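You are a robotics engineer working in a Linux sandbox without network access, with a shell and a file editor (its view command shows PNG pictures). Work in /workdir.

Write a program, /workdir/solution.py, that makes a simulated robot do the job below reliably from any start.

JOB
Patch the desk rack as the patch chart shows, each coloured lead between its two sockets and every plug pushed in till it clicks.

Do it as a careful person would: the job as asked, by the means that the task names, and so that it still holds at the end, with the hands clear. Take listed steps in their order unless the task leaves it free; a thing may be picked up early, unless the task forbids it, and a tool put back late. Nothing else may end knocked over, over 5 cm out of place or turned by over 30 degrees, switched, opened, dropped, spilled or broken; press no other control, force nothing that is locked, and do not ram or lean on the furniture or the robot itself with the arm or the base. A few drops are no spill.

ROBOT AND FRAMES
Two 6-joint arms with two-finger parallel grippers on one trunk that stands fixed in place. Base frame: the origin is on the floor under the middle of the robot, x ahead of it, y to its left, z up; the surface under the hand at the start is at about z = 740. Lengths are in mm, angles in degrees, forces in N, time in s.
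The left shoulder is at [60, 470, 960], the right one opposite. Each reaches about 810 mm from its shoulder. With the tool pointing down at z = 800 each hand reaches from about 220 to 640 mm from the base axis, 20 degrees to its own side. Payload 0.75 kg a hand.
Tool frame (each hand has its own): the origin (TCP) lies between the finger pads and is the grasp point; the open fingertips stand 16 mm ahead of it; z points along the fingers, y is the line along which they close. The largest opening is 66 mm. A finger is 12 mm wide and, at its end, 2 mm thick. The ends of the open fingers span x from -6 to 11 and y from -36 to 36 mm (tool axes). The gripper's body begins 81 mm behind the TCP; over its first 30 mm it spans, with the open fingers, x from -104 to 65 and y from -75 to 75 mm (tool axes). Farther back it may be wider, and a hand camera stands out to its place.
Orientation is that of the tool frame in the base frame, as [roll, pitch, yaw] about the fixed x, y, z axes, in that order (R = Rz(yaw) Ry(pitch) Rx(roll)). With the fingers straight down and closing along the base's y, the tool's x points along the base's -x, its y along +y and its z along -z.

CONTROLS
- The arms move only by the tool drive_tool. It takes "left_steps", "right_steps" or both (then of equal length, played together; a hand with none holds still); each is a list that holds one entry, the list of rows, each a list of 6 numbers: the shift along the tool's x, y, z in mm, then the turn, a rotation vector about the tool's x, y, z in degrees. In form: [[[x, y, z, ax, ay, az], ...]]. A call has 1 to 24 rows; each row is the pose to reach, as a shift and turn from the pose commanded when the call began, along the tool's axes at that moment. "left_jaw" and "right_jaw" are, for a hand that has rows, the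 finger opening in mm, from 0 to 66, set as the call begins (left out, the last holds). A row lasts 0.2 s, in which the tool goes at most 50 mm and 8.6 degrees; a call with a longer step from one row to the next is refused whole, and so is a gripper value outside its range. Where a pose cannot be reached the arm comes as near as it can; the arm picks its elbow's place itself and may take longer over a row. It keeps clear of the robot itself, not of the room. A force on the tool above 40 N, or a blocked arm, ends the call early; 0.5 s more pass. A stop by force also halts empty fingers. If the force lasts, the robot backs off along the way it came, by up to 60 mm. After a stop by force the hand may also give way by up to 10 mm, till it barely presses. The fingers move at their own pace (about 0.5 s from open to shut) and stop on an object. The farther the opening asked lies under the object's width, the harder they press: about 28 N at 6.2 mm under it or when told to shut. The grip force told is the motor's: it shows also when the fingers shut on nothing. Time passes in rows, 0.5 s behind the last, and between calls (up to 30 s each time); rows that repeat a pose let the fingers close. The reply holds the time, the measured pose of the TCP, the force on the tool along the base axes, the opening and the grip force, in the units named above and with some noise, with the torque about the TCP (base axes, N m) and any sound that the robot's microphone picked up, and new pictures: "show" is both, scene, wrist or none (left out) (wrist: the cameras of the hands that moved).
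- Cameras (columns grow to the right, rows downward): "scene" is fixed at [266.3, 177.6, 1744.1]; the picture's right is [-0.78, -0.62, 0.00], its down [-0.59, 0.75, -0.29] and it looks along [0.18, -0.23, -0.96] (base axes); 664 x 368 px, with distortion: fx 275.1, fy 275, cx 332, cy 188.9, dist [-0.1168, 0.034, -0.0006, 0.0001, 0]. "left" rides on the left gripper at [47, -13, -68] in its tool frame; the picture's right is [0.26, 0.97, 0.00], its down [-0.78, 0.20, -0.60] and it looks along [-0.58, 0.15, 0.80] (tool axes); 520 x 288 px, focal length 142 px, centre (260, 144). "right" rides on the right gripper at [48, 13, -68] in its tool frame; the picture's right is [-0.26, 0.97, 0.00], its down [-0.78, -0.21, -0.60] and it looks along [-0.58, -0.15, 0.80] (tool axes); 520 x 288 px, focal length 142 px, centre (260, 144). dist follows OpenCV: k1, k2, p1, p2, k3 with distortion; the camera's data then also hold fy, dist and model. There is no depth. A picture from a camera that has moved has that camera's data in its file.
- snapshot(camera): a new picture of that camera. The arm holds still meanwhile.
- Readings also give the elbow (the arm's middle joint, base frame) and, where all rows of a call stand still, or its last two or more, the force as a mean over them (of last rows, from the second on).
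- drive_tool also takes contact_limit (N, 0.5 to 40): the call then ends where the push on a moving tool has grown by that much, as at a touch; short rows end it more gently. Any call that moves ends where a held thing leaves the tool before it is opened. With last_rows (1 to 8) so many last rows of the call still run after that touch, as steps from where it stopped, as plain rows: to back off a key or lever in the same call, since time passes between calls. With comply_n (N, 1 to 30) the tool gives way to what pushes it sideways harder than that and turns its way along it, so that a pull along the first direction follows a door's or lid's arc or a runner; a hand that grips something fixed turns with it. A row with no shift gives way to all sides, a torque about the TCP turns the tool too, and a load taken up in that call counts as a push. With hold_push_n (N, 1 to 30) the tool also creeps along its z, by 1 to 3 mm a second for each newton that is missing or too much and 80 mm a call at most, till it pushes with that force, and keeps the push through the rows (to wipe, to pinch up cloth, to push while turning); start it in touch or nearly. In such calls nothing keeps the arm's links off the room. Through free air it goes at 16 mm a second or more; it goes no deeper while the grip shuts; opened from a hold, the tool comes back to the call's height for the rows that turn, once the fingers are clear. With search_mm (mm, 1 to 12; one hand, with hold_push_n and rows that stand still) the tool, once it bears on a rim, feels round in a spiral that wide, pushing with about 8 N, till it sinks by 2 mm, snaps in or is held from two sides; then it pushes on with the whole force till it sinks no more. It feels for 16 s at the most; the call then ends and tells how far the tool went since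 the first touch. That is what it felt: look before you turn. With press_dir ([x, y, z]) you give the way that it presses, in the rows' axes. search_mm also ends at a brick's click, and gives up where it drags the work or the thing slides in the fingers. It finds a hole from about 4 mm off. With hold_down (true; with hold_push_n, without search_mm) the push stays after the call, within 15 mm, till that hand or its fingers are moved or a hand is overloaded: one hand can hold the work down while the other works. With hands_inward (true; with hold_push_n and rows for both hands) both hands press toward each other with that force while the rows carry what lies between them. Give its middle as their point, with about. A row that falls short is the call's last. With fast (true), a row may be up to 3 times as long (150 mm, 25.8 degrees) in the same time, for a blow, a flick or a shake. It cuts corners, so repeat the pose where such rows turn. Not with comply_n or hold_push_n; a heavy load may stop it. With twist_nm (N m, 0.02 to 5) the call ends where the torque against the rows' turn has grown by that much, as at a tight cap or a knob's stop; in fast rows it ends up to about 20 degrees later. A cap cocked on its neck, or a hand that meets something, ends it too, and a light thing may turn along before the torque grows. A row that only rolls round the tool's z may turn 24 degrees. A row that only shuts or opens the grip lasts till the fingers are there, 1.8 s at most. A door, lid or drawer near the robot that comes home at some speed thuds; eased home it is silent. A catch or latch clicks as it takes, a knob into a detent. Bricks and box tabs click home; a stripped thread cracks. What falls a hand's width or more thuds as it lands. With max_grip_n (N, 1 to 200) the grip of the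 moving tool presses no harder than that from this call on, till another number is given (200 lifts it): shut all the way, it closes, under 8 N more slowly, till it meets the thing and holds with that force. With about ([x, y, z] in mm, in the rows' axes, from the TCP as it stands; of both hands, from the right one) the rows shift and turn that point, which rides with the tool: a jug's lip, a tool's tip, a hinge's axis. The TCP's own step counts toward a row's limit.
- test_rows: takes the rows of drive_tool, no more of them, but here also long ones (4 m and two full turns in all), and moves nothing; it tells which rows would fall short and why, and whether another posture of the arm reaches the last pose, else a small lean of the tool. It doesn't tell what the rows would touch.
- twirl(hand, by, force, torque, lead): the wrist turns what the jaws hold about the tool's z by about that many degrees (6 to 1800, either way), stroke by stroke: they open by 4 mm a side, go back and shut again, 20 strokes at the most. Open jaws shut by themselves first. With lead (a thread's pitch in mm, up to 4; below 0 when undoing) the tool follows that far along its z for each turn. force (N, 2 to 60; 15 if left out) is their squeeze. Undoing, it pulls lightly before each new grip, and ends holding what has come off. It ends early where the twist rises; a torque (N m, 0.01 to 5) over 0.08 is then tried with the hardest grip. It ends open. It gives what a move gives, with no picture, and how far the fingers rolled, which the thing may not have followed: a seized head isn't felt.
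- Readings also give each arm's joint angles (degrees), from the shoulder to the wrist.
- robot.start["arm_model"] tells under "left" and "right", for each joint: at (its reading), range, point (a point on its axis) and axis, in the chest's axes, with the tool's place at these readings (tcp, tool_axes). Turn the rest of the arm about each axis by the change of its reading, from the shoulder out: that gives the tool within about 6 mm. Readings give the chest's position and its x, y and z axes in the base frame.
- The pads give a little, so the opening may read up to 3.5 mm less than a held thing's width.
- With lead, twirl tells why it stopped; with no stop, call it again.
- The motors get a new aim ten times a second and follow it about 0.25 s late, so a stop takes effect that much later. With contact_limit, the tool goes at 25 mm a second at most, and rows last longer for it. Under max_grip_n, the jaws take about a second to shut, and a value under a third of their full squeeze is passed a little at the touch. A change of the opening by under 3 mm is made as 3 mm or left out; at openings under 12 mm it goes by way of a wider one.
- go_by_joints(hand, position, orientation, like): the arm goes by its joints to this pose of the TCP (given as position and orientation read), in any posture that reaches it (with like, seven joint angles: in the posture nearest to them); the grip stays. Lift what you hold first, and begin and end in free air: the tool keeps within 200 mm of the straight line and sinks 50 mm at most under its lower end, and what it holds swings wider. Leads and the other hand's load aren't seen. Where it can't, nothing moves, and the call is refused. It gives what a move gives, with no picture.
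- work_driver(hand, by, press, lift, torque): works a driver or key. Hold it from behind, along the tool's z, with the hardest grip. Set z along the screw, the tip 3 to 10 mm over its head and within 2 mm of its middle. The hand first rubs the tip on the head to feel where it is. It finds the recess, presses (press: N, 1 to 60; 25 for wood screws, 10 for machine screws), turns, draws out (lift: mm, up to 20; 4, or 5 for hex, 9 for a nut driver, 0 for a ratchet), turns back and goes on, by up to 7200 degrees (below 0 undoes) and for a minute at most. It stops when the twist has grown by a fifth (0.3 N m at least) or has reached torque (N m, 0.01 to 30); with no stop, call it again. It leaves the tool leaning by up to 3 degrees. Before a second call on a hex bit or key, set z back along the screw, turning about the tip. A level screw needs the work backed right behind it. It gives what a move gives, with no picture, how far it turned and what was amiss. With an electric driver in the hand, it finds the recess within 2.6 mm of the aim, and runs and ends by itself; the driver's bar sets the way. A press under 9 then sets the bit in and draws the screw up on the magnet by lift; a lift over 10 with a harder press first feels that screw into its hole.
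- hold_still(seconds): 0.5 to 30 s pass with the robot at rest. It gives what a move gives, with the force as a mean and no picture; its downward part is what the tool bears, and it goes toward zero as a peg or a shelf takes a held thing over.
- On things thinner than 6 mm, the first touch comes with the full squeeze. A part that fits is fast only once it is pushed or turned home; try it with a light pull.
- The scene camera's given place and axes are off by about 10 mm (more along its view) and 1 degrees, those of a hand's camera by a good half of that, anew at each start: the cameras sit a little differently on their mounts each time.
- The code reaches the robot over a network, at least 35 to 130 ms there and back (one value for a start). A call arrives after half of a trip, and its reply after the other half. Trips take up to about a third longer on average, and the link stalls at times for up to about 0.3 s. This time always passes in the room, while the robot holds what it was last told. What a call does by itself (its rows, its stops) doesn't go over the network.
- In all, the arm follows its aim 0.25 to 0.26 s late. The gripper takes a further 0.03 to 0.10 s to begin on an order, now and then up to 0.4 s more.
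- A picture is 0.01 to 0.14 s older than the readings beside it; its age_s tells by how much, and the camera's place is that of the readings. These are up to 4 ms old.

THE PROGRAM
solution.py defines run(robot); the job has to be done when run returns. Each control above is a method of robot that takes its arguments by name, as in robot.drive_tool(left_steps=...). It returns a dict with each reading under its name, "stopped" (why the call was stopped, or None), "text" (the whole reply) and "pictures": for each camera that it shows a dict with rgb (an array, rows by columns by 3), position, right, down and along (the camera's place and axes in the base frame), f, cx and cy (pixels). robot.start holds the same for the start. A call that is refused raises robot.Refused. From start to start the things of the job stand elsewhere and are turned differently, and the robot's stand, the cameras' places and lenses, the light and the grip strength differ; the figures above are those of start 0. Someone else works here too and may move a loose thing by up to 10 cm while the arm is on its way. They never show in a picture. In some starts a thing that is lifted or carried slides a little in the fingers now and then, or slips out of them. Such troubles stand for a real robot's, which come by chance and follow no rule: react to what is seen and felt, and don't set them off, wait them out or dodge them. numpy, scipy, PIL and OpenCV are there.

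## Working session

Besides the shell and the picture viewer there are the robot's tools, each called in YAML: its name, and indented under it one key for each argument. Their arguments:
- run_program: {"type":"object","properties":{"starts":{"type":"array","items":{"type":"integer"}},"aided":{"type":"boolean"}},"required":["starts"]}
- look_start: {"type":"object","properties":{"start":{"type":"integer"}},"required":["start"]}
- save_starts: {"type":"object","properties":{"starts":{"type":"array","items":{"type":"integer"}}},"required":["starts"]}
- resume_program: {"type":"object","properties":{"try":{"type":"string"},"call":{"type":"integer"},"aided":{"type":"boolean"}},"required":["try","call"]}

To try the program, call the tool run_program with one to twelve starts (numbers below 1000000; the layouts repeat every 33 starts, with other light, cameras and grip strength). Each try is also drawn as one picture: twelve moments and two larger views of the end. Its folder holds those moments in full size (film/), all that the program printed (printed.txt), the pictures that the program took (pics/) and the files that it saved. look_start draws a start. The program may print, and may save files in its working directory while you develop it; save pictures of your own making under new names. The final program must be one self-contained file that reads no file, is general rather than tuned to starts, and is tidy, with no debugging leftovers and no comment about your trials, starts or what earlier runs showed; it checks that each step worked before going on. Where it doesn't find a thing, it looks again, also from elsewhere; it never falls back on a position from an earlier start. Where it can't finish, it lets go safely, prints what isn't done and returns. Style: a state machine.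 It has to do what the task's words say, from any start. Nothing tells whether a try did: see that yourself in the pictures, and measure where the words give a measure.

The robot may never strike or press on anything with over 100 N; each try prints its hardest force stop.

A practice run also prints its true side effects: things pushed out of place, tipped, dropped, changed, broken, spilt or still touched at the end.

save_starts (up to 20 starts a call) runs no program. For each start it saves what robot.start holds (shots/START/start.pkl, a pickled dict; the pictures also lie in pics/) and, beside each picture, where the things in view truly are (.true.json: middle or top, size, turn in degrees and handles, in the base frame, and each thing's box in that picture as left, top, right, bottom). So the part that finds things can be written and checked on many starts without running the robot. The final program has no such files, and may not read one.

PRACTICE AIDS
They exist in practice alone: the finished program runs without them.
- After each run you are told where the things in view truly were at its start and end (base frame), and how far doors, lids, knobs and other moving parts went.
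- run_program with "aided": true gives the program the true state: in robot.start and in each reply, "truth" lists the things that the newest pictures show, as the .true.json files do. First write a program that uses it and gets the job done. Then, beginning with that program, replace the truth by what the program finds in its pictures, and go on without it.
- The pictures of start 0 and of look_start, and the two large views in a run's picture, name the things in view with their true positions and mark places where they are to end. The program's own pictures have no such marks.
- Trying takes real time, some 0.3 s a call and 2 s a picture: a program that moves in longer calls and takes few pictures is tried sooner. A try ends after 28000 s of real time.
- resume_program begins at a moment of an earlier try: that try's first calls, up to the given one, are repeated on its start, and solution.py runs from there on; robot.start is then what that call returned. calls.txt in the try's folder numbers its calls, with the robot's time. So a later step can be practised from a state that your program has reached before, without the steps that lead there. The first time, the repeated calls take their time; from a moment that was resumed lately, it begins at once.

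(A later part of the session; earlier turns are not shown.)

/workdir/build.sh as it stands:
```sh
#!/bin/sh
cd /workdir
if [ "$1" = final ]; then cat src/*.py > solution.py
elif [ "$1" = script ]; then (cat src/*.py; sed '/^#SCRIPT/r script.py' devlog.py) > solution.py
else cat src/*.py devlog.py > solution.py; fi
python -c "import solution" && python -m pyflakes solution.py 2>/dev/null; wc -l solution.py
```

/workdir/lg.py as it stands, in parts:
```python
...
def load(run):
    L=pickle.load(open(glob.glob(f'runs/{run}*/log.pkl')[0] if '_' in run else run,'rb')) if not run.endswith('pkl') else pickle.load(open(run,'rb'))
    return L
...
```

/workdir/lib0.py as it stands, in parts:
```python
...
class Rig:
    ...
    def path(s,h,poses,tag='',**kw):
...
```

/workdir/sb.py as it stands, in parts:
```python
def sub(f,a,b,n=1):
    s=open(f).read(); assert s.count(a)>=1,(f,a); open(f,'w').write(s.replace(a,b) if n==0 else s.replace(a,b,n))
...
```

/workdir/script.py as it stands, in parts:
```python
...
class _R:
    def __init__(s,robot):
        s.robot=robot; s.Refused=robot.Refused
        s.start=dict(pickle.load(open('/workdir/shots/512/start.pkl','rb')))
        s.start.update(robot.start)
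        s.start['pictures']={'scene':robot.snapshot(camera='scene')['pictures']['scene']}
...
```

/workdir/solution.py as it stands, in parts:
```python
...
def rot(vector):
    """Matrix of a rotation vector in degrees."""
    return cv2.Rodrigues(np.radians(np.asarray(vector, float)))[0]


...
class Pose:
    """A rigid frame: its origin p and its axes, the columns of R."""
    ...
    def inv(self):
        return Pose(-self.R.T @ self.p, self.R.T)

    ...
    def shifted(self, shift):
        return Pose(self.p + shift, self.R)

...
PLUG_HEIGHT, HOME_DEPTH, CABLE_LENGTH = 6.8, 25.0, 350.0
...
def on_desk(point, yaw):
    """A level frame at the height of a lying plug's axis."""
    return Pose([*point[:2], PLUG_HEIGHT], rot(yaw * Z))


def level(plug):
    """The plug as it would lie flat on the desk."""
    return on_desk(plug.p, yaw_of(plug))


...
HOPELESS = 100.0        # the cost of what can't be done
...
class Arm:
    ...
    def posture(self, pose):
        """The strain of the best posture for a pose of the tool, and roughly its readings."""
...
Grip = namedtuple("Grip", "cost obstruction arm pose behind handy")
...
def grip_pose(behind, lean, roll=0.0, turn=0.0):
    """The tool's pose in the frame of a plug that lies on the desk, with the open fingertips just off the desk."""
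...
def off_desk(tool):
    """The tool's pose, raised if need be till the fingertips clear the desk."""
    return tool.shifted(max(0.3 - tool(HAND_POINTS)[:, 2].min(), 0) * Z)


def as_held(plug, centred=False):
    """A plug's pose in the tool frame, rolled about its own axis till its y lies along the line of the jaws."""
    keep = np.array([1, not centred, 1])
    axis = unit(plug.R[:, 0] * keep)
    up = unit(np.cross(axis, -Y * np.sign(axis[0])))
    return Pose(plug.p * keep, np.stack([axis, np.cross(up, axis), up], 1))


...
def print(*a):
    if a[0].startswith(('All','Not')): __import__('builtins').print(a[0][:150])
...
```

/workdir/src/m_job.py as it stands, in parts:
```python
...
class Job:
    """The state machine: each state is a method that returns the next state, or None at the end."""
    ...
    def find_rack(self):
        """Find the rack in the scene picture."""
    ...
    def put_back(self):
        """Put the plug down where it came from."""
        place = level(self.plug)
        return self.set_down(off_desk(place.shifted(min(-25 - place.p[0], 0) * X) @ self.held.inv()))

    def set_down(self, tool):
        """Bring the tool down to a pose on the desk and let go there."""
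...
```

```bash
cd /workdir && sed -n 130,360p src/m_job.py
```

```text
                arm.slide(arm.tool.shifted(arm.side * shift * Y), jaw=66, show=True)
        return self.calibrate

    def calibrate(self):
        """Let each arm learn its own errors by looking at the rack from several places."""
        for arm in self.arms:
            self.travel(arm, -200, 330, 230, 0, 30, jaw=66)
        for arm in self.arms:
            sightings = 0
            for view in RACK_VIEWS:
                if sightings < 3:
                    self.view_from(arm, view)
                    sightings += arm.sees_rack
            self.view_from(arm, DESK_VIEWS[0])
            if sightings < 2:
                return self.setback(f"The {arm.hand} hand's camera doesn't make out the rack.", self.clear_view)
        return self.survey if self.chart else self.read_chart

    def read_chart(self):
        """Look at the chart with one hand after the other, till every dot is clear."""
        odds = 0.0
        for view, arm in product(CHART_VIEWS, self.arms):
            x, y, *rest = view
            odds = odds + read_dots(self.view_from(arm, (x, y + arm.side * arm.errors.origin[1], *rest)))
            self.view_from(arm, DESK_VIEWS[0])
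            self.chart = chart_from(odds) or {}
            if self.chart:
                self.planner = Planner(self.arms, self.chart)
                self.ends = separate_leads(sorted(set(self.chart.values())))
                return self.survey
        return self.finish

    def study_leads(self):
        """Look at the leads' loops from close by, to see which lie on others or are hooked into them."""
        self.studies += 1
        pictures = []
        for arm in self.arms:
            pictures += [self.view_from(arm, view, jaw=66) for view in LOOP_VIEWS]
            self.travel(arm, *DESK_VIEWS[0])
        for leads in self.unread:
            middle = sum(loop_of(lead)[1] for lead in leads) / 2
            pictures.sort(key=lambda picture: abs(picture.camera(70 * Z)[1] - middle))
            for lead, other, marks in zip(leads, leads[::-1], read_marks(pictures + self.pictures, leads)):
                for end, mark in zip((end for end in self.ends if end.colour == lead.colour), marks):
                    end.marks[other.colour] = mark
        return self.survey

    def survey(self):
        """Find the plugs that still lie on the desk and choose the next move."""
        self.arm = self.socket = self.attempt = None
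        self.stops = 0
        for arm in self.arms:
            if arm.popped:
                arm.popped, self.doubtful = False, set(self.filled)
        wanted = [s for s in self.chart if s not in self.filled and self.setbacks[s] < PATIENCE]
        if self.states > MOST_STATES:
            return self.finish
        if self.doubtful or not wanted:
            self.doubtful = self.doubtful or {s for s in set(self.filled) - self.home if self.setbacks[s] < PATIENCE}
            return self.inspect if self.doubtful else self.finish
        before = self.ends
        loose = self.find_all()
        self.unread = close_pairs(loose, stirred(before, self.ends) - {self.handled})
        self.handled = None
        if self.unread and self.studies < 4:
            return self.study_leads
        step = self.planner.first_step(self.ends[:len(loose) + len(self.filled)], wanted)
        if step is None:
            self.setbacks.update(3 * wanted)
            self.phantoms.clear()
            return self.setback("No plug that is still wanted shows on the desk.", self.survey)
        self.index, self.socket, self.spot = step
        self.plug = loose[self.index][1]
        return self.approach if self.choose_grip(self.arms, self.pictures) else self.survey

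    def find_all(self):
        """The colours and poses of the loose plugs, from as many views as it takes; they come first among the ends."""
        needed = Counter(colour for socket, colour in self.chart.items() if socket not in self.filled)
        self.pictures = [self.view_from(arm, DESK_VIEWS[0]) for arm in self.arms]
        for view in DESK_VIEWS[1:] + (None,):
            loose = [(colour, plug) for colour, count in needed.items() for plug in find_loose(
                self.pictures, colour, count, [pose for name, pose in self.phantoms if name == colour])]
            if len(loose) == sum(needed.values()) or view is None:
                break
            for arm in self.arms:
                self.pictures.append(self.view_from(arm, view))
                self.travel(arm, *DESK_VIEWS[0])
        seen = [End(colour, float(plug(-55 * X)[1]), 27 * abs(plug.R[1, 0]), [
            least_costs(plug_grips(arm, self.pictures, colour, plug, self.filled, self.snags)) for arm in self.arms])
            for colour, plug in loose]
        seen += [End(colour, float(SOCKETS[socket, 1]), 0.0, None, socket) for socket, colour in self.filled.items()]
        self.ends = followed(self.ends, seen)
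        return loose

    # ------------------------------------------------------------ taking a plug up

    def choose_grip(self, arms, pictures):
        """Settle the grip on the chosen plug, and so the arm. Returns whether there is one."""
        self.grip = best_grip(arms, pictures, self.colour, self.plug, self.socket, self.spot, self.filled, self.snags)
        if self.grip is None:
            self.snags.append(self.plug(-50 * X))
            self.phantoms.append((self.colour, self.plug))
            return self.setback("there is no room for the hand", False)
        self.arm = self.grip.arm
        return True

    def approach(self):
        """Look at the plug from above it, and settle the grip on what that shows."""
        arm, tool = self.arm, self.plug @ self.grip.pose
        self.attempt = self.plug(-self.grip.behind * X)
        self.make_room(arm, tool.p[1], SOCKETS[self.socket, 1] if self.spot is None else self.spot)
        arm.go(hovering(tool), work=tool, jaw=66, show=True)
        picture = arm.look()
        seen = locate_plug(picture, self.plug, self.colour)
        if seen is None:
            self.grip = None
            return self.drag if lies_under(self.plug, self.filled) else self.dismiss
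        self.plug, self.handled = resting(seen), self.colour
        if not self.choose_grip([arm], [picture]):
            return self.survey
        return self.drag if self.grip.obstruction >= BURIED else self.grasp

    def dismiss(self):
        """Doubt a plug that a closer look didn't bear out."""
        self.phantoms.append((self.colour, self.plug))
        return self.survey

    def drag(self):
        """Pull a plug out from under what covers it, by a free part of its cable."""
        arm = self.arm
        self.home.clear()
        behind = self.plug(-130 * X)
        views = [Pose([x, behind[1], z], tool_axes(0, 24)) for x, z in ((-200, 110), (-190, 135), (-160, 135))]
        arm.go(min(views, key=lambda view: arm.posture(view)[0] >= HOPELESS), jaw=66, show=True)
        picture = arm.look()
        tool = cable_grip(arm, picture, self.colour, self.plug, self.filled, self.snags)
        if tool is None:
            return self.grasp if self.grip else self.dismiss
        self.setbacks[self.socket] += 1
        self.handled = self.colour
        self.attempt = tool.p * [1, 1, 0] + PLUG_HEIGHT * Z
        arm.go(tool.shifted(HOVER * Z), tool.shifted(14 * Z), work=tool, jaw=OPENING)
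        arm.slide(tool.shifted(-0.7 * Z), pace=4, learn=False)
        arm.relax(jaw=0, rows=6)
        if not 1 < arm.width < 8:
            return self.miss(f"the fingers shut to {arm.width} mm on its cable")
        raised = arm.tool.shifted(2 * Z)
        pull = way_out(arm, picture, tool, self.colour, self.plug, self.filled)
        arm.slide(raised, raised.shifted(pull), pace=6, learn=False)
        return self.withdraw

    def grasp(self):
        """Go down round the plug and shut the fingers."""
        arm, grip = self.arm, self.grip
        self.home.clear()
        tool = off_desk(self.plug @ grip.pose)
        self.attempt = self.plug(-grip.behind * X)
        arm.go(hovering(tool), tool.shifted(16 * Z), work=tool, jaw=OPENING, show=True)
        picture = arm.look()
        seen, turned = (recognise_plug(picture, way, self.colour, [3, 3, 1.5, 0.1, 2, 3])
                        for way in either_way(self.plug))
        if seen.likeness < max(0.45, turned.likeness - 0.1) or seen.agreeing < 20:
            return self.miss("it isn't where it was")
        plug = resting(seen.plug)
        enough = max(bite(as_held(grip.pose.inv())) - 3 - 0.7 * self.setbacks[self.socket], 1.0)
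        for above in (14, 3):
            tool = off_desk(plug @ grip.pose)
            arm.slide(tool.shifted(above * Z), tool, pace=4, learn=False)
            if arm.tool.p[2] > tool.p[2] + 1.0:
                arm.slide(tool.shifted(-0.7 * Z), learn=False)
            picture = arm.look()
            mask_plug(picture, plug, False)
            seen = recognise_plug(picture, plug, self.colour, [2, 2, 1.2, 0.1, 2, 2])
            plug = seen.plug if seen.agreeing > 20 else plug
            held = arm.tool.inv() @ plug
            if abs(held(-grip.behind * X)[1]) < 6 and bite(as_held(held)) > enough:
                break
            plug = resting(plug)
        else:
            return self.miss("the fingers don't get down round it")
        arm.relax(jaw=0, rows=6)
        if not 10 < arm.width < 14.5:
            return self.miss(f"the fingers shut to {arm.width} mm")
        self.held, self.attempt = as_held(held, centred=True), None
        self.phantoms.clear()
        return self.lift

    def miss(self, why):
        """Give up a grip, and shun its place from now on."""
        self.snags.append(self.attempt)
        return self.setback(why, self.withdraw)

    def lift(self):
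        """Take the plug out from under whatever is above it, and up."""
        arm = self.arm
        raised = arm.tool.shifted(4 * Z)
        free = raised.shifted(way_up(arm.tool, self.held, self.filled))
        arm.slide(raised, free, rise=CARRY_HEIGHT - free(self.held(-50 * X))[2], pace=9, show=True)
        picture = arm.look()
        if not self.see_held(picture):
            return self.setback("it isn't in the fingers", self.withdraw)
        self.shed(picture)
        return self.carry if self.spot is None and self.grip.handy else self.lay_down

    def shed(self, picture):
        """Draw the held plug back from under a lead that has come up on it."""
        arm = self.arm
        plug = arm.tool @ self.held
        covered = covered_length(picture, plug, self.colour, self.grip.behind)
        back = arm.tool.shifted(-(covered + 25) * heading(yaw_of(plug)))
        if covered and arm.posture(back)[0] + crowding(back, self.filled) < HOPELESS:
            arm.slide(back, pace=8)

    def see_held(self, picture):
        """Measure how the plug sits in the fingers. Returns whether it is there."""
        arm = self.arm
        prior = arm.tool @ self.held
        mask_plug(picture, prior, False)
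        seen = recognise_plug(picture, prior, self.colour, [3, 0.4, 2, 0.1, 5, 0.7])
        if seen.agreeing < 54:
            wide = recognise_plug(picture, prior, self.colour, [10, 0.6, 4, 0.1, 14, 1.5])
            seen = max(seen, wide, key=lambda sighting: sighting.agreeing)
        if seen.likeness > 0.45 and seen.agreeing > 31:
            self.held = as_held(arm.tool.inv() @ seen.plug)
        return 8 < arm.width < 14.5 and seen.likeness > 0.3

    def note_crossings(self, y):
        """Keep in mind what the held plug goes across on its way to y along the rack."""
        self.ends = moved(self.ends, self.index, self.ends[self.index]._replace(y=float(y)), True)

    def lay_down(self):
```

```bash
cd /workdir && sed -n 428,582p src/m_job.py; grep -n "out of reach" -B6 -A3 runs/033_start1394/dev.txt | cut -c1-220 | head -90
```

```text
    def enter(self):
        """Line the tip up with the socket and feed it in."""
        arm = self.arm
        for depth in (-11, -4, None):
            is_there = self.see_held(arm.look())
            if arm.width < 2:
                return self.setback("it has left the fingers", self.withdraw)
            if not (is_there and self.fits()):
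                self.tries = 0
                return self.back_out
            if depth is not None:
                arm.slide(self.goal(depth), pace=3, show=True)
        arm.settle(self.goal(-2.5), self.held.p, np.array([0.25, 1, 1]), 0.9)
        for depth in (8, 10.5):
            arm.slide(self.goal(depth), pace=2, learn=False)
            if self.tip()[0] > 5.2:
                return self.push
            if self.tip()[0] < 3.6:
                break
        return self.back_out

    def back_out(self):
        """Draw the plug back, to try the next aim or, when none is left, a new grip."""
        arm = self.arm
        arm.relax()
        arm.slide(arm.tool.shifted(-max(self.tip()[0] + 18, 0) * X), pace=4, show=True, learn=False)
        self.filled.pop(self.socket, None)
        self.doubtful.discard(self.socket)
        self.misses[self.socket] += self.tries > 0
        self.tries -= 1
        if self.tries > 0:
            return self.enter
        arm.slide(arm.tool.shifted(-10 * X), rise=CARRY_HEIGHT - SOCKETS[0, 2])
        return self.setback("it doesn't go in", self.lay_down)

    def push(self):
        """Push harder and harder along the socket's axis till the plug clicks."""
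        arm = self.arm
        arm.clicked = False
        self.filled[self.socket] = self.colour
        self.doubtful.add(self.socket)
        for force in (5, 9, 13, 16, 18.5, 21, 23.5, 26, 28, 30, 32):
            arm.press(self.goal(min(self.tip()[0] + 1, HOME_DEPTH + 1)), self.held(-self.grip.behind * X), force)
            depth = self.tip()[0]
            if arm.clicked or (force >= 18 and depth < 12) or depth > HOME_DEPTH + 3 or arm.force[0] < -32:
                break
        return self.release if arm.clicked or self.tip()[0] > 14 else self.back_out

    def release(self):
        """Let go of the plug and see whether it is home."""
        arm, socket = self.arm, self.socket
        self.held = None
        arm.relax()
        arm.relax(jaw=OPENING, rows=4)
        arm.slide(arm.tool.shifted(-30 * arm.tool.R[:, 2]), pace=8, show=True)
        plug = self.plug_in(arm.look(), socket)
        if arm.clicked and plug and self.is_home(plug, socket):
            self.doubtful.remove(socket)
        return self.withdraw

    # ------------------------------------------------------------ checking and mending

    def plug_in(self, picture, socket):
        """The plug that a picture shows in a socket, however deep, or None."""
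        sightings = [recognise_plug(picture, in_socket(socket, depth), self.chart[socket], spread)
                     for depth, spread in ((HOME_DEPTH - 2, [4, 1, 1, 0.1, 1.5, 1.5]), (12, [6, 2, 2, 0.1, 5, 4]))]
        seen = sightings[sightings[1].agreeing > sightings[0].agreeing + 8]
        there = np.linalg.norm(seen.plug.p[1:] - SOCKETS[socket, 1:]) < 9 and seen.plug.p[0] > SOCKETS[socket, 0]
        return seen.plug if there and seen.likeness > 0.4 and seen.agreeing > 25 else None

    def is_home(self, plug, socket):
        return plug(-40 * X)[0] + 40 - SOCKETS[socket, 0] > HOME_DEPTH - 1.9

    def inspect(self):
        """Look at a plug in its socket: it may be home, want another push, or have come out."""
        socket = self.socket = min(self.doubtful)
        views = [(arm, Pose([x, SOCKETS[socket, 1] + arm.side * aside, 105], tool_axes(0, 30, -arm.side * roll)), cost)
                 for arm, (x, aside, roll, cost) in product(self.arms, SOCKET_VIEWS)]
        for arm, pose, _ in sorted(views, key=lambda view: view[0].posture(view[1])[0] + view[2])[:3]:
            self.arm = arm
            self.make_room(arm, pose.p[1])
            arm.go(pose, jaw=66, show=True)
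            plug = self.plug_in(arm.look(), socket)
            if plug:
                break
        self.doubtful.remove(socket)
        if plug is None:
            del self.filled[socket]
            return self.setback("it isn't in its socket", self.survey)
        if not self.is_home(plug, socket):
            self.plug, self.spot = plug, None
            self.index = min((k for k, end in enumerate(self.ends) if end.colour == self.colour),
                             key=lambda k: abs(self.ends[k].y - SOCKETS[socket, 1]))
            return self.setback("it isn't home", self.regrip if self.setbacks[socket] < PATIENCE else self.survey)
        self.home.add(socket)
        return self.inspect if self.doubtful else self.survey

    def regrip(self):
        """Take a plug that is partly in by the taper at its rear, which can't slip through the fingers."""
        behind, plug = 73.0, self.plug
        held = as_held(grip_pose(behind, 30).inv())
        options = [(*best_roll(arm, held, self.socket, self.filled), arm) for arm in self.arms]
        cost, self.roll, arm = min(options, key=lambda option: option[0])
        if cost >= HOPELESS:
            return self.setback("no hand reaches it", self.survey)
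        self.travel(self.arm, *DESK_VIEWS[0])
        self.arm, self.grip = arm, Grip(cost, 0.0, arm, held.inv(), behind, True)
        self.make_room(arm, SOCKETS[self.socket, 1])
        self.home.clear()

        def straightened(plug):
            return Pose(plug(-behind * X) + behind * X, rot(self.roll * X))

        for away in (70, 22, 0):
            tool = straightened(plug) @ held.inv()
            if away > 50:
                arm.go(tool.shifted(-away * tool.R[:, 2]), work=tool, jaw=OPENING, show=True)
            else:
                arm.slide(tool.shifted(-away * tool.R[:, 2]), pace=6, show=True)
            picture = arm.look()
            mask_plug(picture, plug, False)
            plug = self.plug_in(picture, self.socket) or plug
        arm.relax(jaw=0, rows=6)
        if not 8 < arm.width < 14.5:
            return self.setback(f"the fingers shut to {arm.width} mm", self.withdraw)
        self.held, self.tries = as_held(arm.tool.inv() @ straightened(plug), centred=True), len(AIMS)
        arm.slide(self.goal(self.tip()[0]), pace=2, learn=False)
        return self.push

    def recover(self):
        """After a move that ended early: bring a plug that is still held to a safe place, or take the hand up."""
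        if self.setbacks[None] > 2 * PATIENCE:
            return None
        if self.arm is None or self.stops > 7:
            return self.survey if self.chart else self.clear_view
        arm = self.arm
        if self.held is None:
            self.snags += [] if self.attempt is None else [self.attempt]
            return self.withdraw
        holding = arm.width > 2 and self.stops < 4
        depth, *aside = self.tip()
        if np.linalg.norm(aside) < 12 and depth > -12:
            return self.back_out if holding and (depth < 14 or self.socket not in self.filled) else self.withdraw
        return self.put_back if holding else self.withdraw

    def finish(self):
        """Take both hands away from the work."""
        self.arm = self.socket = None
        for arm in self.arms:
            self.travel(arm, *DESK_VIEWS[0])
        return None


def run(robot):
    Job(robot).run()
374-  see 141 (23, 0.3) white like 0.89 52 tip [ -39.66 -219.86    7.56] ax [  2.32 -26.58] inhand [21.8   0.43 60.18] [ 1.3  59.65] w 12.1
375-929.3 BACK_OUT tip [-36.51  24.59 -26.29] F [-6.8  7.9 -1.1] roll 0
376-  FAIL it doesn't go in
377-934.8 LAY_DOWN 
378-  free_spot -127.65797439820349 None
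379-934.8 PUT_BACK 
380:  INTERRUPTED out of reach
381:  FAIL put_back ended early: out of reach
382-934.8 RECOVER 
383-934.8 PUT_BACK 
384:  INTERRUPTED out of reach
385:  FAIL put_back ended early: out of reach
386-934.8 RECOVER 
387-934.8 PUT_BACK 
388:  INTERRUPTED out of reach
389:  FAIL put_back ended early: out of reach
390-934.8 RECOVER 
391-934.8 PUT_BACK 
392:  INTERRUPTED out of reach
393:  FAIL put_back ended early: out of reach
394-934.8 RECOVER 
395-934.8 WITHDRAW 
396-938.8 SURVEY 
```

```bash
cd /workdir && grep -n "def off_desk" -A12 src/*.py | cut -d- -f3- ; grep -n "def level" -A8 src/*.py | cut -d- -f3-; grep -n "def as_held" -A14 src/*.py | cut -d- -f3-; grep -n "def resting" -A10 src/*.py | cut -d- -f3-; grep -n "^PLUG\|^HOPELESS\|^UNFIT\|^AWKWARD\|^HOVER\|^OPENING" src/*.py; sed -n 360,376p runs/033_start1394/dev.txt | cut -c1-220; sed -n 396,420p runs/033_start1394/dev.txt | cut -c1-220
```

```text
src/j_grips.py:80:def off_desk(tool):
    """The tool's pose, raised if need be till the fingertips clear the desk."""
    return tool.shifted(max(0.3 - tool(HAND_POINTS)[:, 2].min(), 0) * Z)


def as_held(plug, centred=False):
    """A plug's pose in the tool frame, rolled about its own axis till its y lies along the line of the jaws."""
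    keep = np.array([1, not centred, 1])
    axis = unit(plug.R[:, 0] * keep)
    up = unit(np.cross(axis, -Y * np.sign(axis[0])))
    return Pose(plug.p * keep, np.stack([axis, np.cross(up, axis), up], 1))


src/e_plug.py:175:def level(plug):
    """The plug as it would lie flat on the desk."""
    return on_desk(plug.p, yaw_of(plug))


def resting(plug):
    """The plug lying flat, unless it is clearly propped up by something."""
    pitch = np.degrees(np.arcsin(plug.R[2, 0]))
    if plug(-50 * X)[2] < PLUG_HEIGHT + 3 and abs(pitch) < 7:
src/j_grips.py:85:def as_held(plug, centred=False):
    """A plug's pose in the tool frame, rolled about its own axis till its y lies along the line of the jaws."""
    keep = np.array([1, not centred, 1])
    axis = unit(plug.R[:, 0] * keep)
    up = unit(np.cross(axis, -Y * np.sign(axis[0])))
    return Pose(plug.p * keep, np.stack([axis, np.cross(up, axis), up], 1))


def bite(held):
    """How far the fingertips reach past the axis of a held plug."""
    return -held.inv()([(-1.2, 0, 16), (8.5, 0, 16)])[:, 2].min()


def best_roll(arm, held, socket, filled):
    """The least cost of pushing a held plug home in a socket, and the roll about its axis that has it."""
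src/e_plug.py:180:def resting(plug):
    """The plug lying flat, unless it is clearly propped up by something."""
    pitch = np.degrees(np.arcsin(plug.R[2, 0]))
    if plug(-50 * X)[2] < PLUG_HEIGHT + 3 and abs(pitch) < 7:
        return level(plug)
    return Pose(plug.p, rot(yaw_of(plug) * Z) @ rot(-pitch * Y))


def either_way(plug):
    """The plug, and the same turned round about its band: a white one looks much alike both ways."""
    return plug, plug @ Pose(-114 * X, rot(180 * Z))
src/e_plug.py:6:PLUG_HEIGHT, HOME_DEPTH, CABLE_LENGTH = 6.8, 25.0, 350.0
src/e_plug.py:35:PLUG_EDGES = plug_edges()
src/e_plug.py:128:PLUG_PATCHES = plug_patches()
src/g_kinematics.py:6:HOPELESS = 100.0        # the cost of what can't be done
src/j_grips.py:5:OPENING = 24.0
src/j_grips.py:6:HOVER = 55.0        # of the hand over its place for a grip
src/j_grips.py:8:AWKWARD = 5.0       # the cost from which on a plug is better laid down and taken anew
src/j_grips.py:9:UNFIT = 15.0        # the cost from which on a grip isn't used for pushing at all
901.5 APPROACH right white->10 cost 0.87 obs 0.27 behind 42 spot None at [-114.67 -172.36] yaw -79
  see 137 (17, 0.3) white like 1.33 80 tip [-116.54 -180.53   10.84] ax [-76.71  -8.94] inhand [28.74  8.96 80.32] [-1.1  33.14] w 65.9
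  see 137 (17, 0.3) white like 0.75 64 tip [-141.59  -70.58   18.69] ax [102.48   0.  ] inhand [-70.93  11.47  27.04] [   1.4  -155.86] w 65.9
911.0 GRASP right white->10 cost 0.93 obs 0.78 behind 49 spot None at [-116.54 -180.53] yaw -77
  see 138 (16, 0.39) white like 0.69 54 tip [-116.38 -180.26   11.47] ax [-76.85  -8.72] inhand [39.13  1.18 52.12] [ 0.02 29.79] w 24.6
  see 138 (16, 0.39) white like 0.54 34 tip [-141.16  -74.94   29.99] ax [102.98   7.42] inhand [-55.21   1.29  -3.99] [  -0.19 -151.52] w 24.6
  see 139 (12, 0.38) white like 0.90 64 tip [-117.03 -180.43    5.91] ax [-77.65 -10.12] inhand [43.63 -0.54 37.9 ] [ 0.69 31.47] w 24.6
919.4 LIFT 
  way_up [0 0 0] bite 4.7
  see 140 (20, 0.42) white like 0.75 56 tip [-118.83 -181.05   45.47] ax [-76.76 -12.05] inhand [43.53  0.34 37.75] [ 0.38 31.99] w 12.5
  COVERED 17.0
922.7 CARRY 
929.3 ENTER 
  see 141 (23, 0.3) white like 0.79 38 tip [ -37.69 -219.16   13.74] ax [  3.09 -23.01] inhand [26.77 -0.34 56.02] [ 0.52 55.7 ] w 12.1
  see 141 (23, 0.3) white like 0.89 52 tip [ -39.66 -219.86    7.56] ax [  2.32 -26.58] inhand [21.8   0.43 60.18] [ 1.3  59.65] w 12.1
929.3 BACK_OUT tip [-36.51  24.59 -26.29] F [-6.8  7.9 -1.1] roll 0
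  FAIL it doesn't go in
938.8 SURVEY 
  loose [142, 143] y(-35,425,6) y(-29,368,3) w(-65,-209,-41)
  plan [bg=2 gw=2] 32.1 w-173>10 y366>3 y419>4
942.9 APPROACH right white->10 cost 1.32 obs 0.72 behind 66 spot None at [ -65.38 -208.98] yaw -41
  see 144 (26, 0.42) white like 1.40 82 tip [ -70.32 -214.49   18.33] ax [-38.93  -2.95] inhand [37.22  6.55 78.23] [-2.51 33.05] w 65.9
  see 144 (26, 0.42) white like 0.72 51 tip [-158.39 -143.28   14.33] ax [141.09  -2.29] inhand [-62.68  11.41  24.96] [   2.51 -152.19] w 65.9
950.0 GRASP right white->10 cost 2.41 obs 2.01 behind 57 spot None at [ -70.32 -214.49] yaw -39
  see 145 (29, 0.36) white like 1.43 82 tip [ -70.03 -214.33   17.85] ax [-38.65  -3.05] inhand [42.96 -2.57 53.49] [-0.48 30.45] w 24.2
  see 145 (29, 0.36) white like 0.75 62 tip [-157.73 -142.52   16.61] ax [140.06  -4.02] inhand [-58.24  -2.97   2.42] [  -0.84 -156.62] w 24.2
  see 146 (21, 0.56) white like 1.28 75 tip [ -70.3  -214.44   17.81] ax [-38.76  -2.87] inhand [52.42  0.92 39.52] [ 0.33 29.7 ] w 24.2
959.3 LIFT 
  way_up [-5  0  0] bite 6.1
  see 147 (35, 0.43) white like 1.06 67 tip [ -76.08 -213.23   55.46] ax [-38.29  -3.14] inhand [52.41  0.12 39.47] [ 0.13 29.68] w 12.9
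  COVERED 16.0
964.9 CARRY 
968.7 ENTER 
  see 148 (22, 0.38) white like 1.14 70 tip [ -24.17 -242.88   34.77] ax [-0.16 -0.37] inhand [52.41  0.35 39.62] [ 0.46 29.87] w 12.9
  see 149 (33, 0.42) white like 1.15 70 tip [ -15.32 -244.24   33.78] ax [ 0.09 -0.55] inhand [52.4   0.31 39.63] [ 0.35 29.93] w 12.9
  see 150 (32, 0.4) white like 1.16 70 tip [  -7.17 -243.5    34.18] ax [0.36 0.04] inhand [52.29  0.36 39.88] [ 0.35 29.81] w 12.9
  settle 0.64 [-0.65  0.61  0.11] q [  40.5    33.39  104.31  -48.44   24.36 -100.23]
977.0 PUSH tip [6.76 0.18 1.07] F [-3.   0.5 -0.8] roll 0
  press 5 [8.36 0.28 1.25] F [-11.3  -4.3   3.5] 12.9 False
  press 9 [12.23 -0.41  2.38] F [-9.  -1.4  1.4] 12.9 False
  press 13 [15.66 -0.68  3.34] F [-17.4  -3.    2.6] 12.9 False
  press 16 [17.14 -0.57  1.74] F [-21.7  -2.4   5.4] 12.9 False
```

```bash
cd /workdir && cat > tmp/fix.py <<'EOF'
import sys; sys.path.insert(0,'/workdir')
from sb import *
sub('src/m_job.py', '''        """Put the plug down where it came from."""
        place = level(self.plug)
        return self.set_down(off_desk(place.shifted(min(-25 - place.p[0], 0) * X) @ self.held.inv()))
''', '''        """Put the plug down where it came from: flat or, if it has turned too far in the fingers, on its lower end."""
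        place = level(self.plug)
        place = place.shifted(min(-25 - place.p[0], 0) * X)
        tool = off_desk(place @ self.held.inv())
        if self.arm.posture(tool)[0] >= HOPELESS:
            tool = place @ self.grip.pose
            lowest = min(tool(self.held(-behind * X))[2] for behind in (0, 80))
            tool = off_desk(tool.shifted(max(PLUG_HEIGHT - lowest, 0) * Z))
        return self.set_down(tool)
''')
EOF
cat sb.py; python tmp/fix.py && ./build.sh final && awk 'length>120' solution.py | wc -l; grep -n "open(\|pickle\|truth\|os\.\|import " solution.py; sed -n 1,20p solution.py
cat > tmp/ut.py <<'EOF'
import sys, pickle; sys.path.insert(0,'/workdir')
from solution import *
class R: 
    start=pickle.load(open('shots/512/start.pkl','rb'))
    class Refused(Exception): pass
j=Job(R); j.find_rack()
j.arm=j.arms[1]
j.plug=on_desk(np.array([-117,-180.,6.8]),-77)
gp=grip_pose(49,30)
j.grip=Grip(1,0,j.arm,gp,49,True)
h=as_held(gp.inv())
for turn in (0,10,20,30,-20):
    j.held=as_held(Pose(0*Z,rot(turn*Y))@h)
    def sd(tool):
        print(turn, j.arm.posture(tool)[0].__round__(1), j.arm.posture(off_desk(level(j.plug)@j.held.inv()))[0].__round__(1), tool.p.round(1), tool(j.held.p).round(1), tool(j.held(-80*X)).round(1))
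    j.set_down=sd
    j.put_back()
EOF
python tmp/ut.py
```

```text
def sub(f,a,b,n=1):
    s=open(f).read(); assert s.count(a)>=1,(f,a); open(f,'w').write(s.replace(a,b) if n==0 else s.replace(a,b,n))
def between(f,a,b,new):
    s=open(f).read(); i=s.index(a); j=s.index(b,i) if b else len(s); open(f,'w').write(s[:i]+new+s[j:])
2469 solution.py
0
13:from collections import Counter, defaultdict, namedtuple
14:from functools import lru_cache
15:from itertools import combinations, product
16:from math import copysign, exp
18:import cv2
19:import numpy as np
20:from scipy.optimize import linear_sum_assignment
21:from scipy.spatial.transform import Rotation
"""Patch the desk rack as its patch chart shows.

The job is a state machine (class Job, at the end of the file):

    find_rack > find_cameras > calibrate > read_chart > survey
    survey > approach > grasp > lift > carry > enter > push > release > withdraw > survey
    survey > inspect > finish

study_leads, drag and lay_down sort out leads that are in each other's way; clear_view, back_out, regrip, put_back
and recover mend a step that didn't work. The readings are off by millimetres and degrees, so each arm keeps learning
where its hand truly is from the rack in its own camera. Lengths are in mm, angles in degrees and forces in N.
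"""
from collections import Counter, defaultdict, namedtuple
from functools import lru_cache
from itertools import combinations, product
from math import copysign, exp

import cv2
import numpy as np
from scipy.optimize import linear_sum_assignment
0 0.0 0.0 [-129.8 -124.4   14.8] [-117.  -180.     6.8] [-135.  -102.1    6.8]
10 0.0 0.0 [-129.8 -124.4   15.7] [-117.  -180.     7.8] [-135.  -102.1    7.8]
20 0.0 0.0 [-129.8 -124.4   16.3] [-117.  -180.     8.3] [-135.  -102.1    8.3]
30 0.0 0.0 [-129.8 -124.4   16.3] [-117.  -180.     8.3] [-135.  -102.1    8.3]
-20 0.0 0.0 [-129.8 -124.4   27.9] [-117.  -180.    19.9] [-135.  -102.1   19.9]
```

```bash
cd /workdir && ls shots | tr '\n' ' '; head -12 runs/033_start1394/dev.txt | cut -c1-200; sed -i 's/for turn in (0,10,20,30,-20)/for turn in (0,10,20,30,-20,-30,-40)/; s#shots/512/#shots/8/#' tmp/ut.py; python tmp/ut.py; grep -n "def grip_pose" -A8 src/*.py | cut -d- -f3-
```

```text
0 1 10 11 12 13 14 15 16 17 18 19 2 20 21 22 23 24 25 26 27 28 29 3 30 31 32 4 5 512 6 7 8 9 0 FIND_RACK 
0 FIND_CAMERAS 
  mount 0.93
  mount 0.97
0 CALIBRATE 
  look 1 left True (65, 0.31)
  look 2 left True (88, 0.37)
  look 3 left True (85, 0.47)
  look 4 left True (69, 0.38)
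  look 5 right True (70, 0.34)
  look 6 right True (98, 0.4)
  look 7 right True (88, 0.51)
0 0.0 0.0 [-129.8 -124.4   14.8] [-117.  -180.     6.8] [-135.  -102.1    6.8]
10 0.0 0.0 [-129.8 -124.4   15.7] [-117.  -180.     7.8] [-135.  -102.1    7.8]
20 0.0 0.0 [-129.8 -124.4   16.3] [-117.  -180.     8.3] [-135.  -102.1    8.3]
30 0.0 0.0 [-129.8 -124.4   16.3] [-117.  -180.     8.3] [-135.  -102.1    8.3]
-20 0.0 121.5 [-129.8 -124.4   33.8] [-118.4 -174.     6.8] [-135.3 -100.7   34.2]
-30 0.0 inf [-129.8 -124.4   42.2] [-119.6 -168.7    6.8] [-135.2 -101.2   46.8]
-40 0.0 inf [-129.8 -124.4   49.6] [-121.2 -162.     6.8] [-134.9 -102.3   58.2]
src/j_grips.py:71:def grip_pose(behind, lean, roll=0.0, turn=0.0):
    """The tool's pose in the frame of a plug that lies on the desk, with the open fingertips just off the desk."""
    axes = tool_axes(turn, lean, roll)
    lowest = (HAND_POINTS[HAND_POINTS[:, 2] == 16] @ axes.T)[:, 2].min()
    reach = (0.3 - PLUG_HEIGHT - lowest) / np.cos(np.radians(roll))
    contact = np.array([3.0, 0, (reach + 3.0 * np.sin(np.radians(lean))) / np.cos(np.radians(lean))])
    return Pose(-behind * X - axes @ contact, axes)
```

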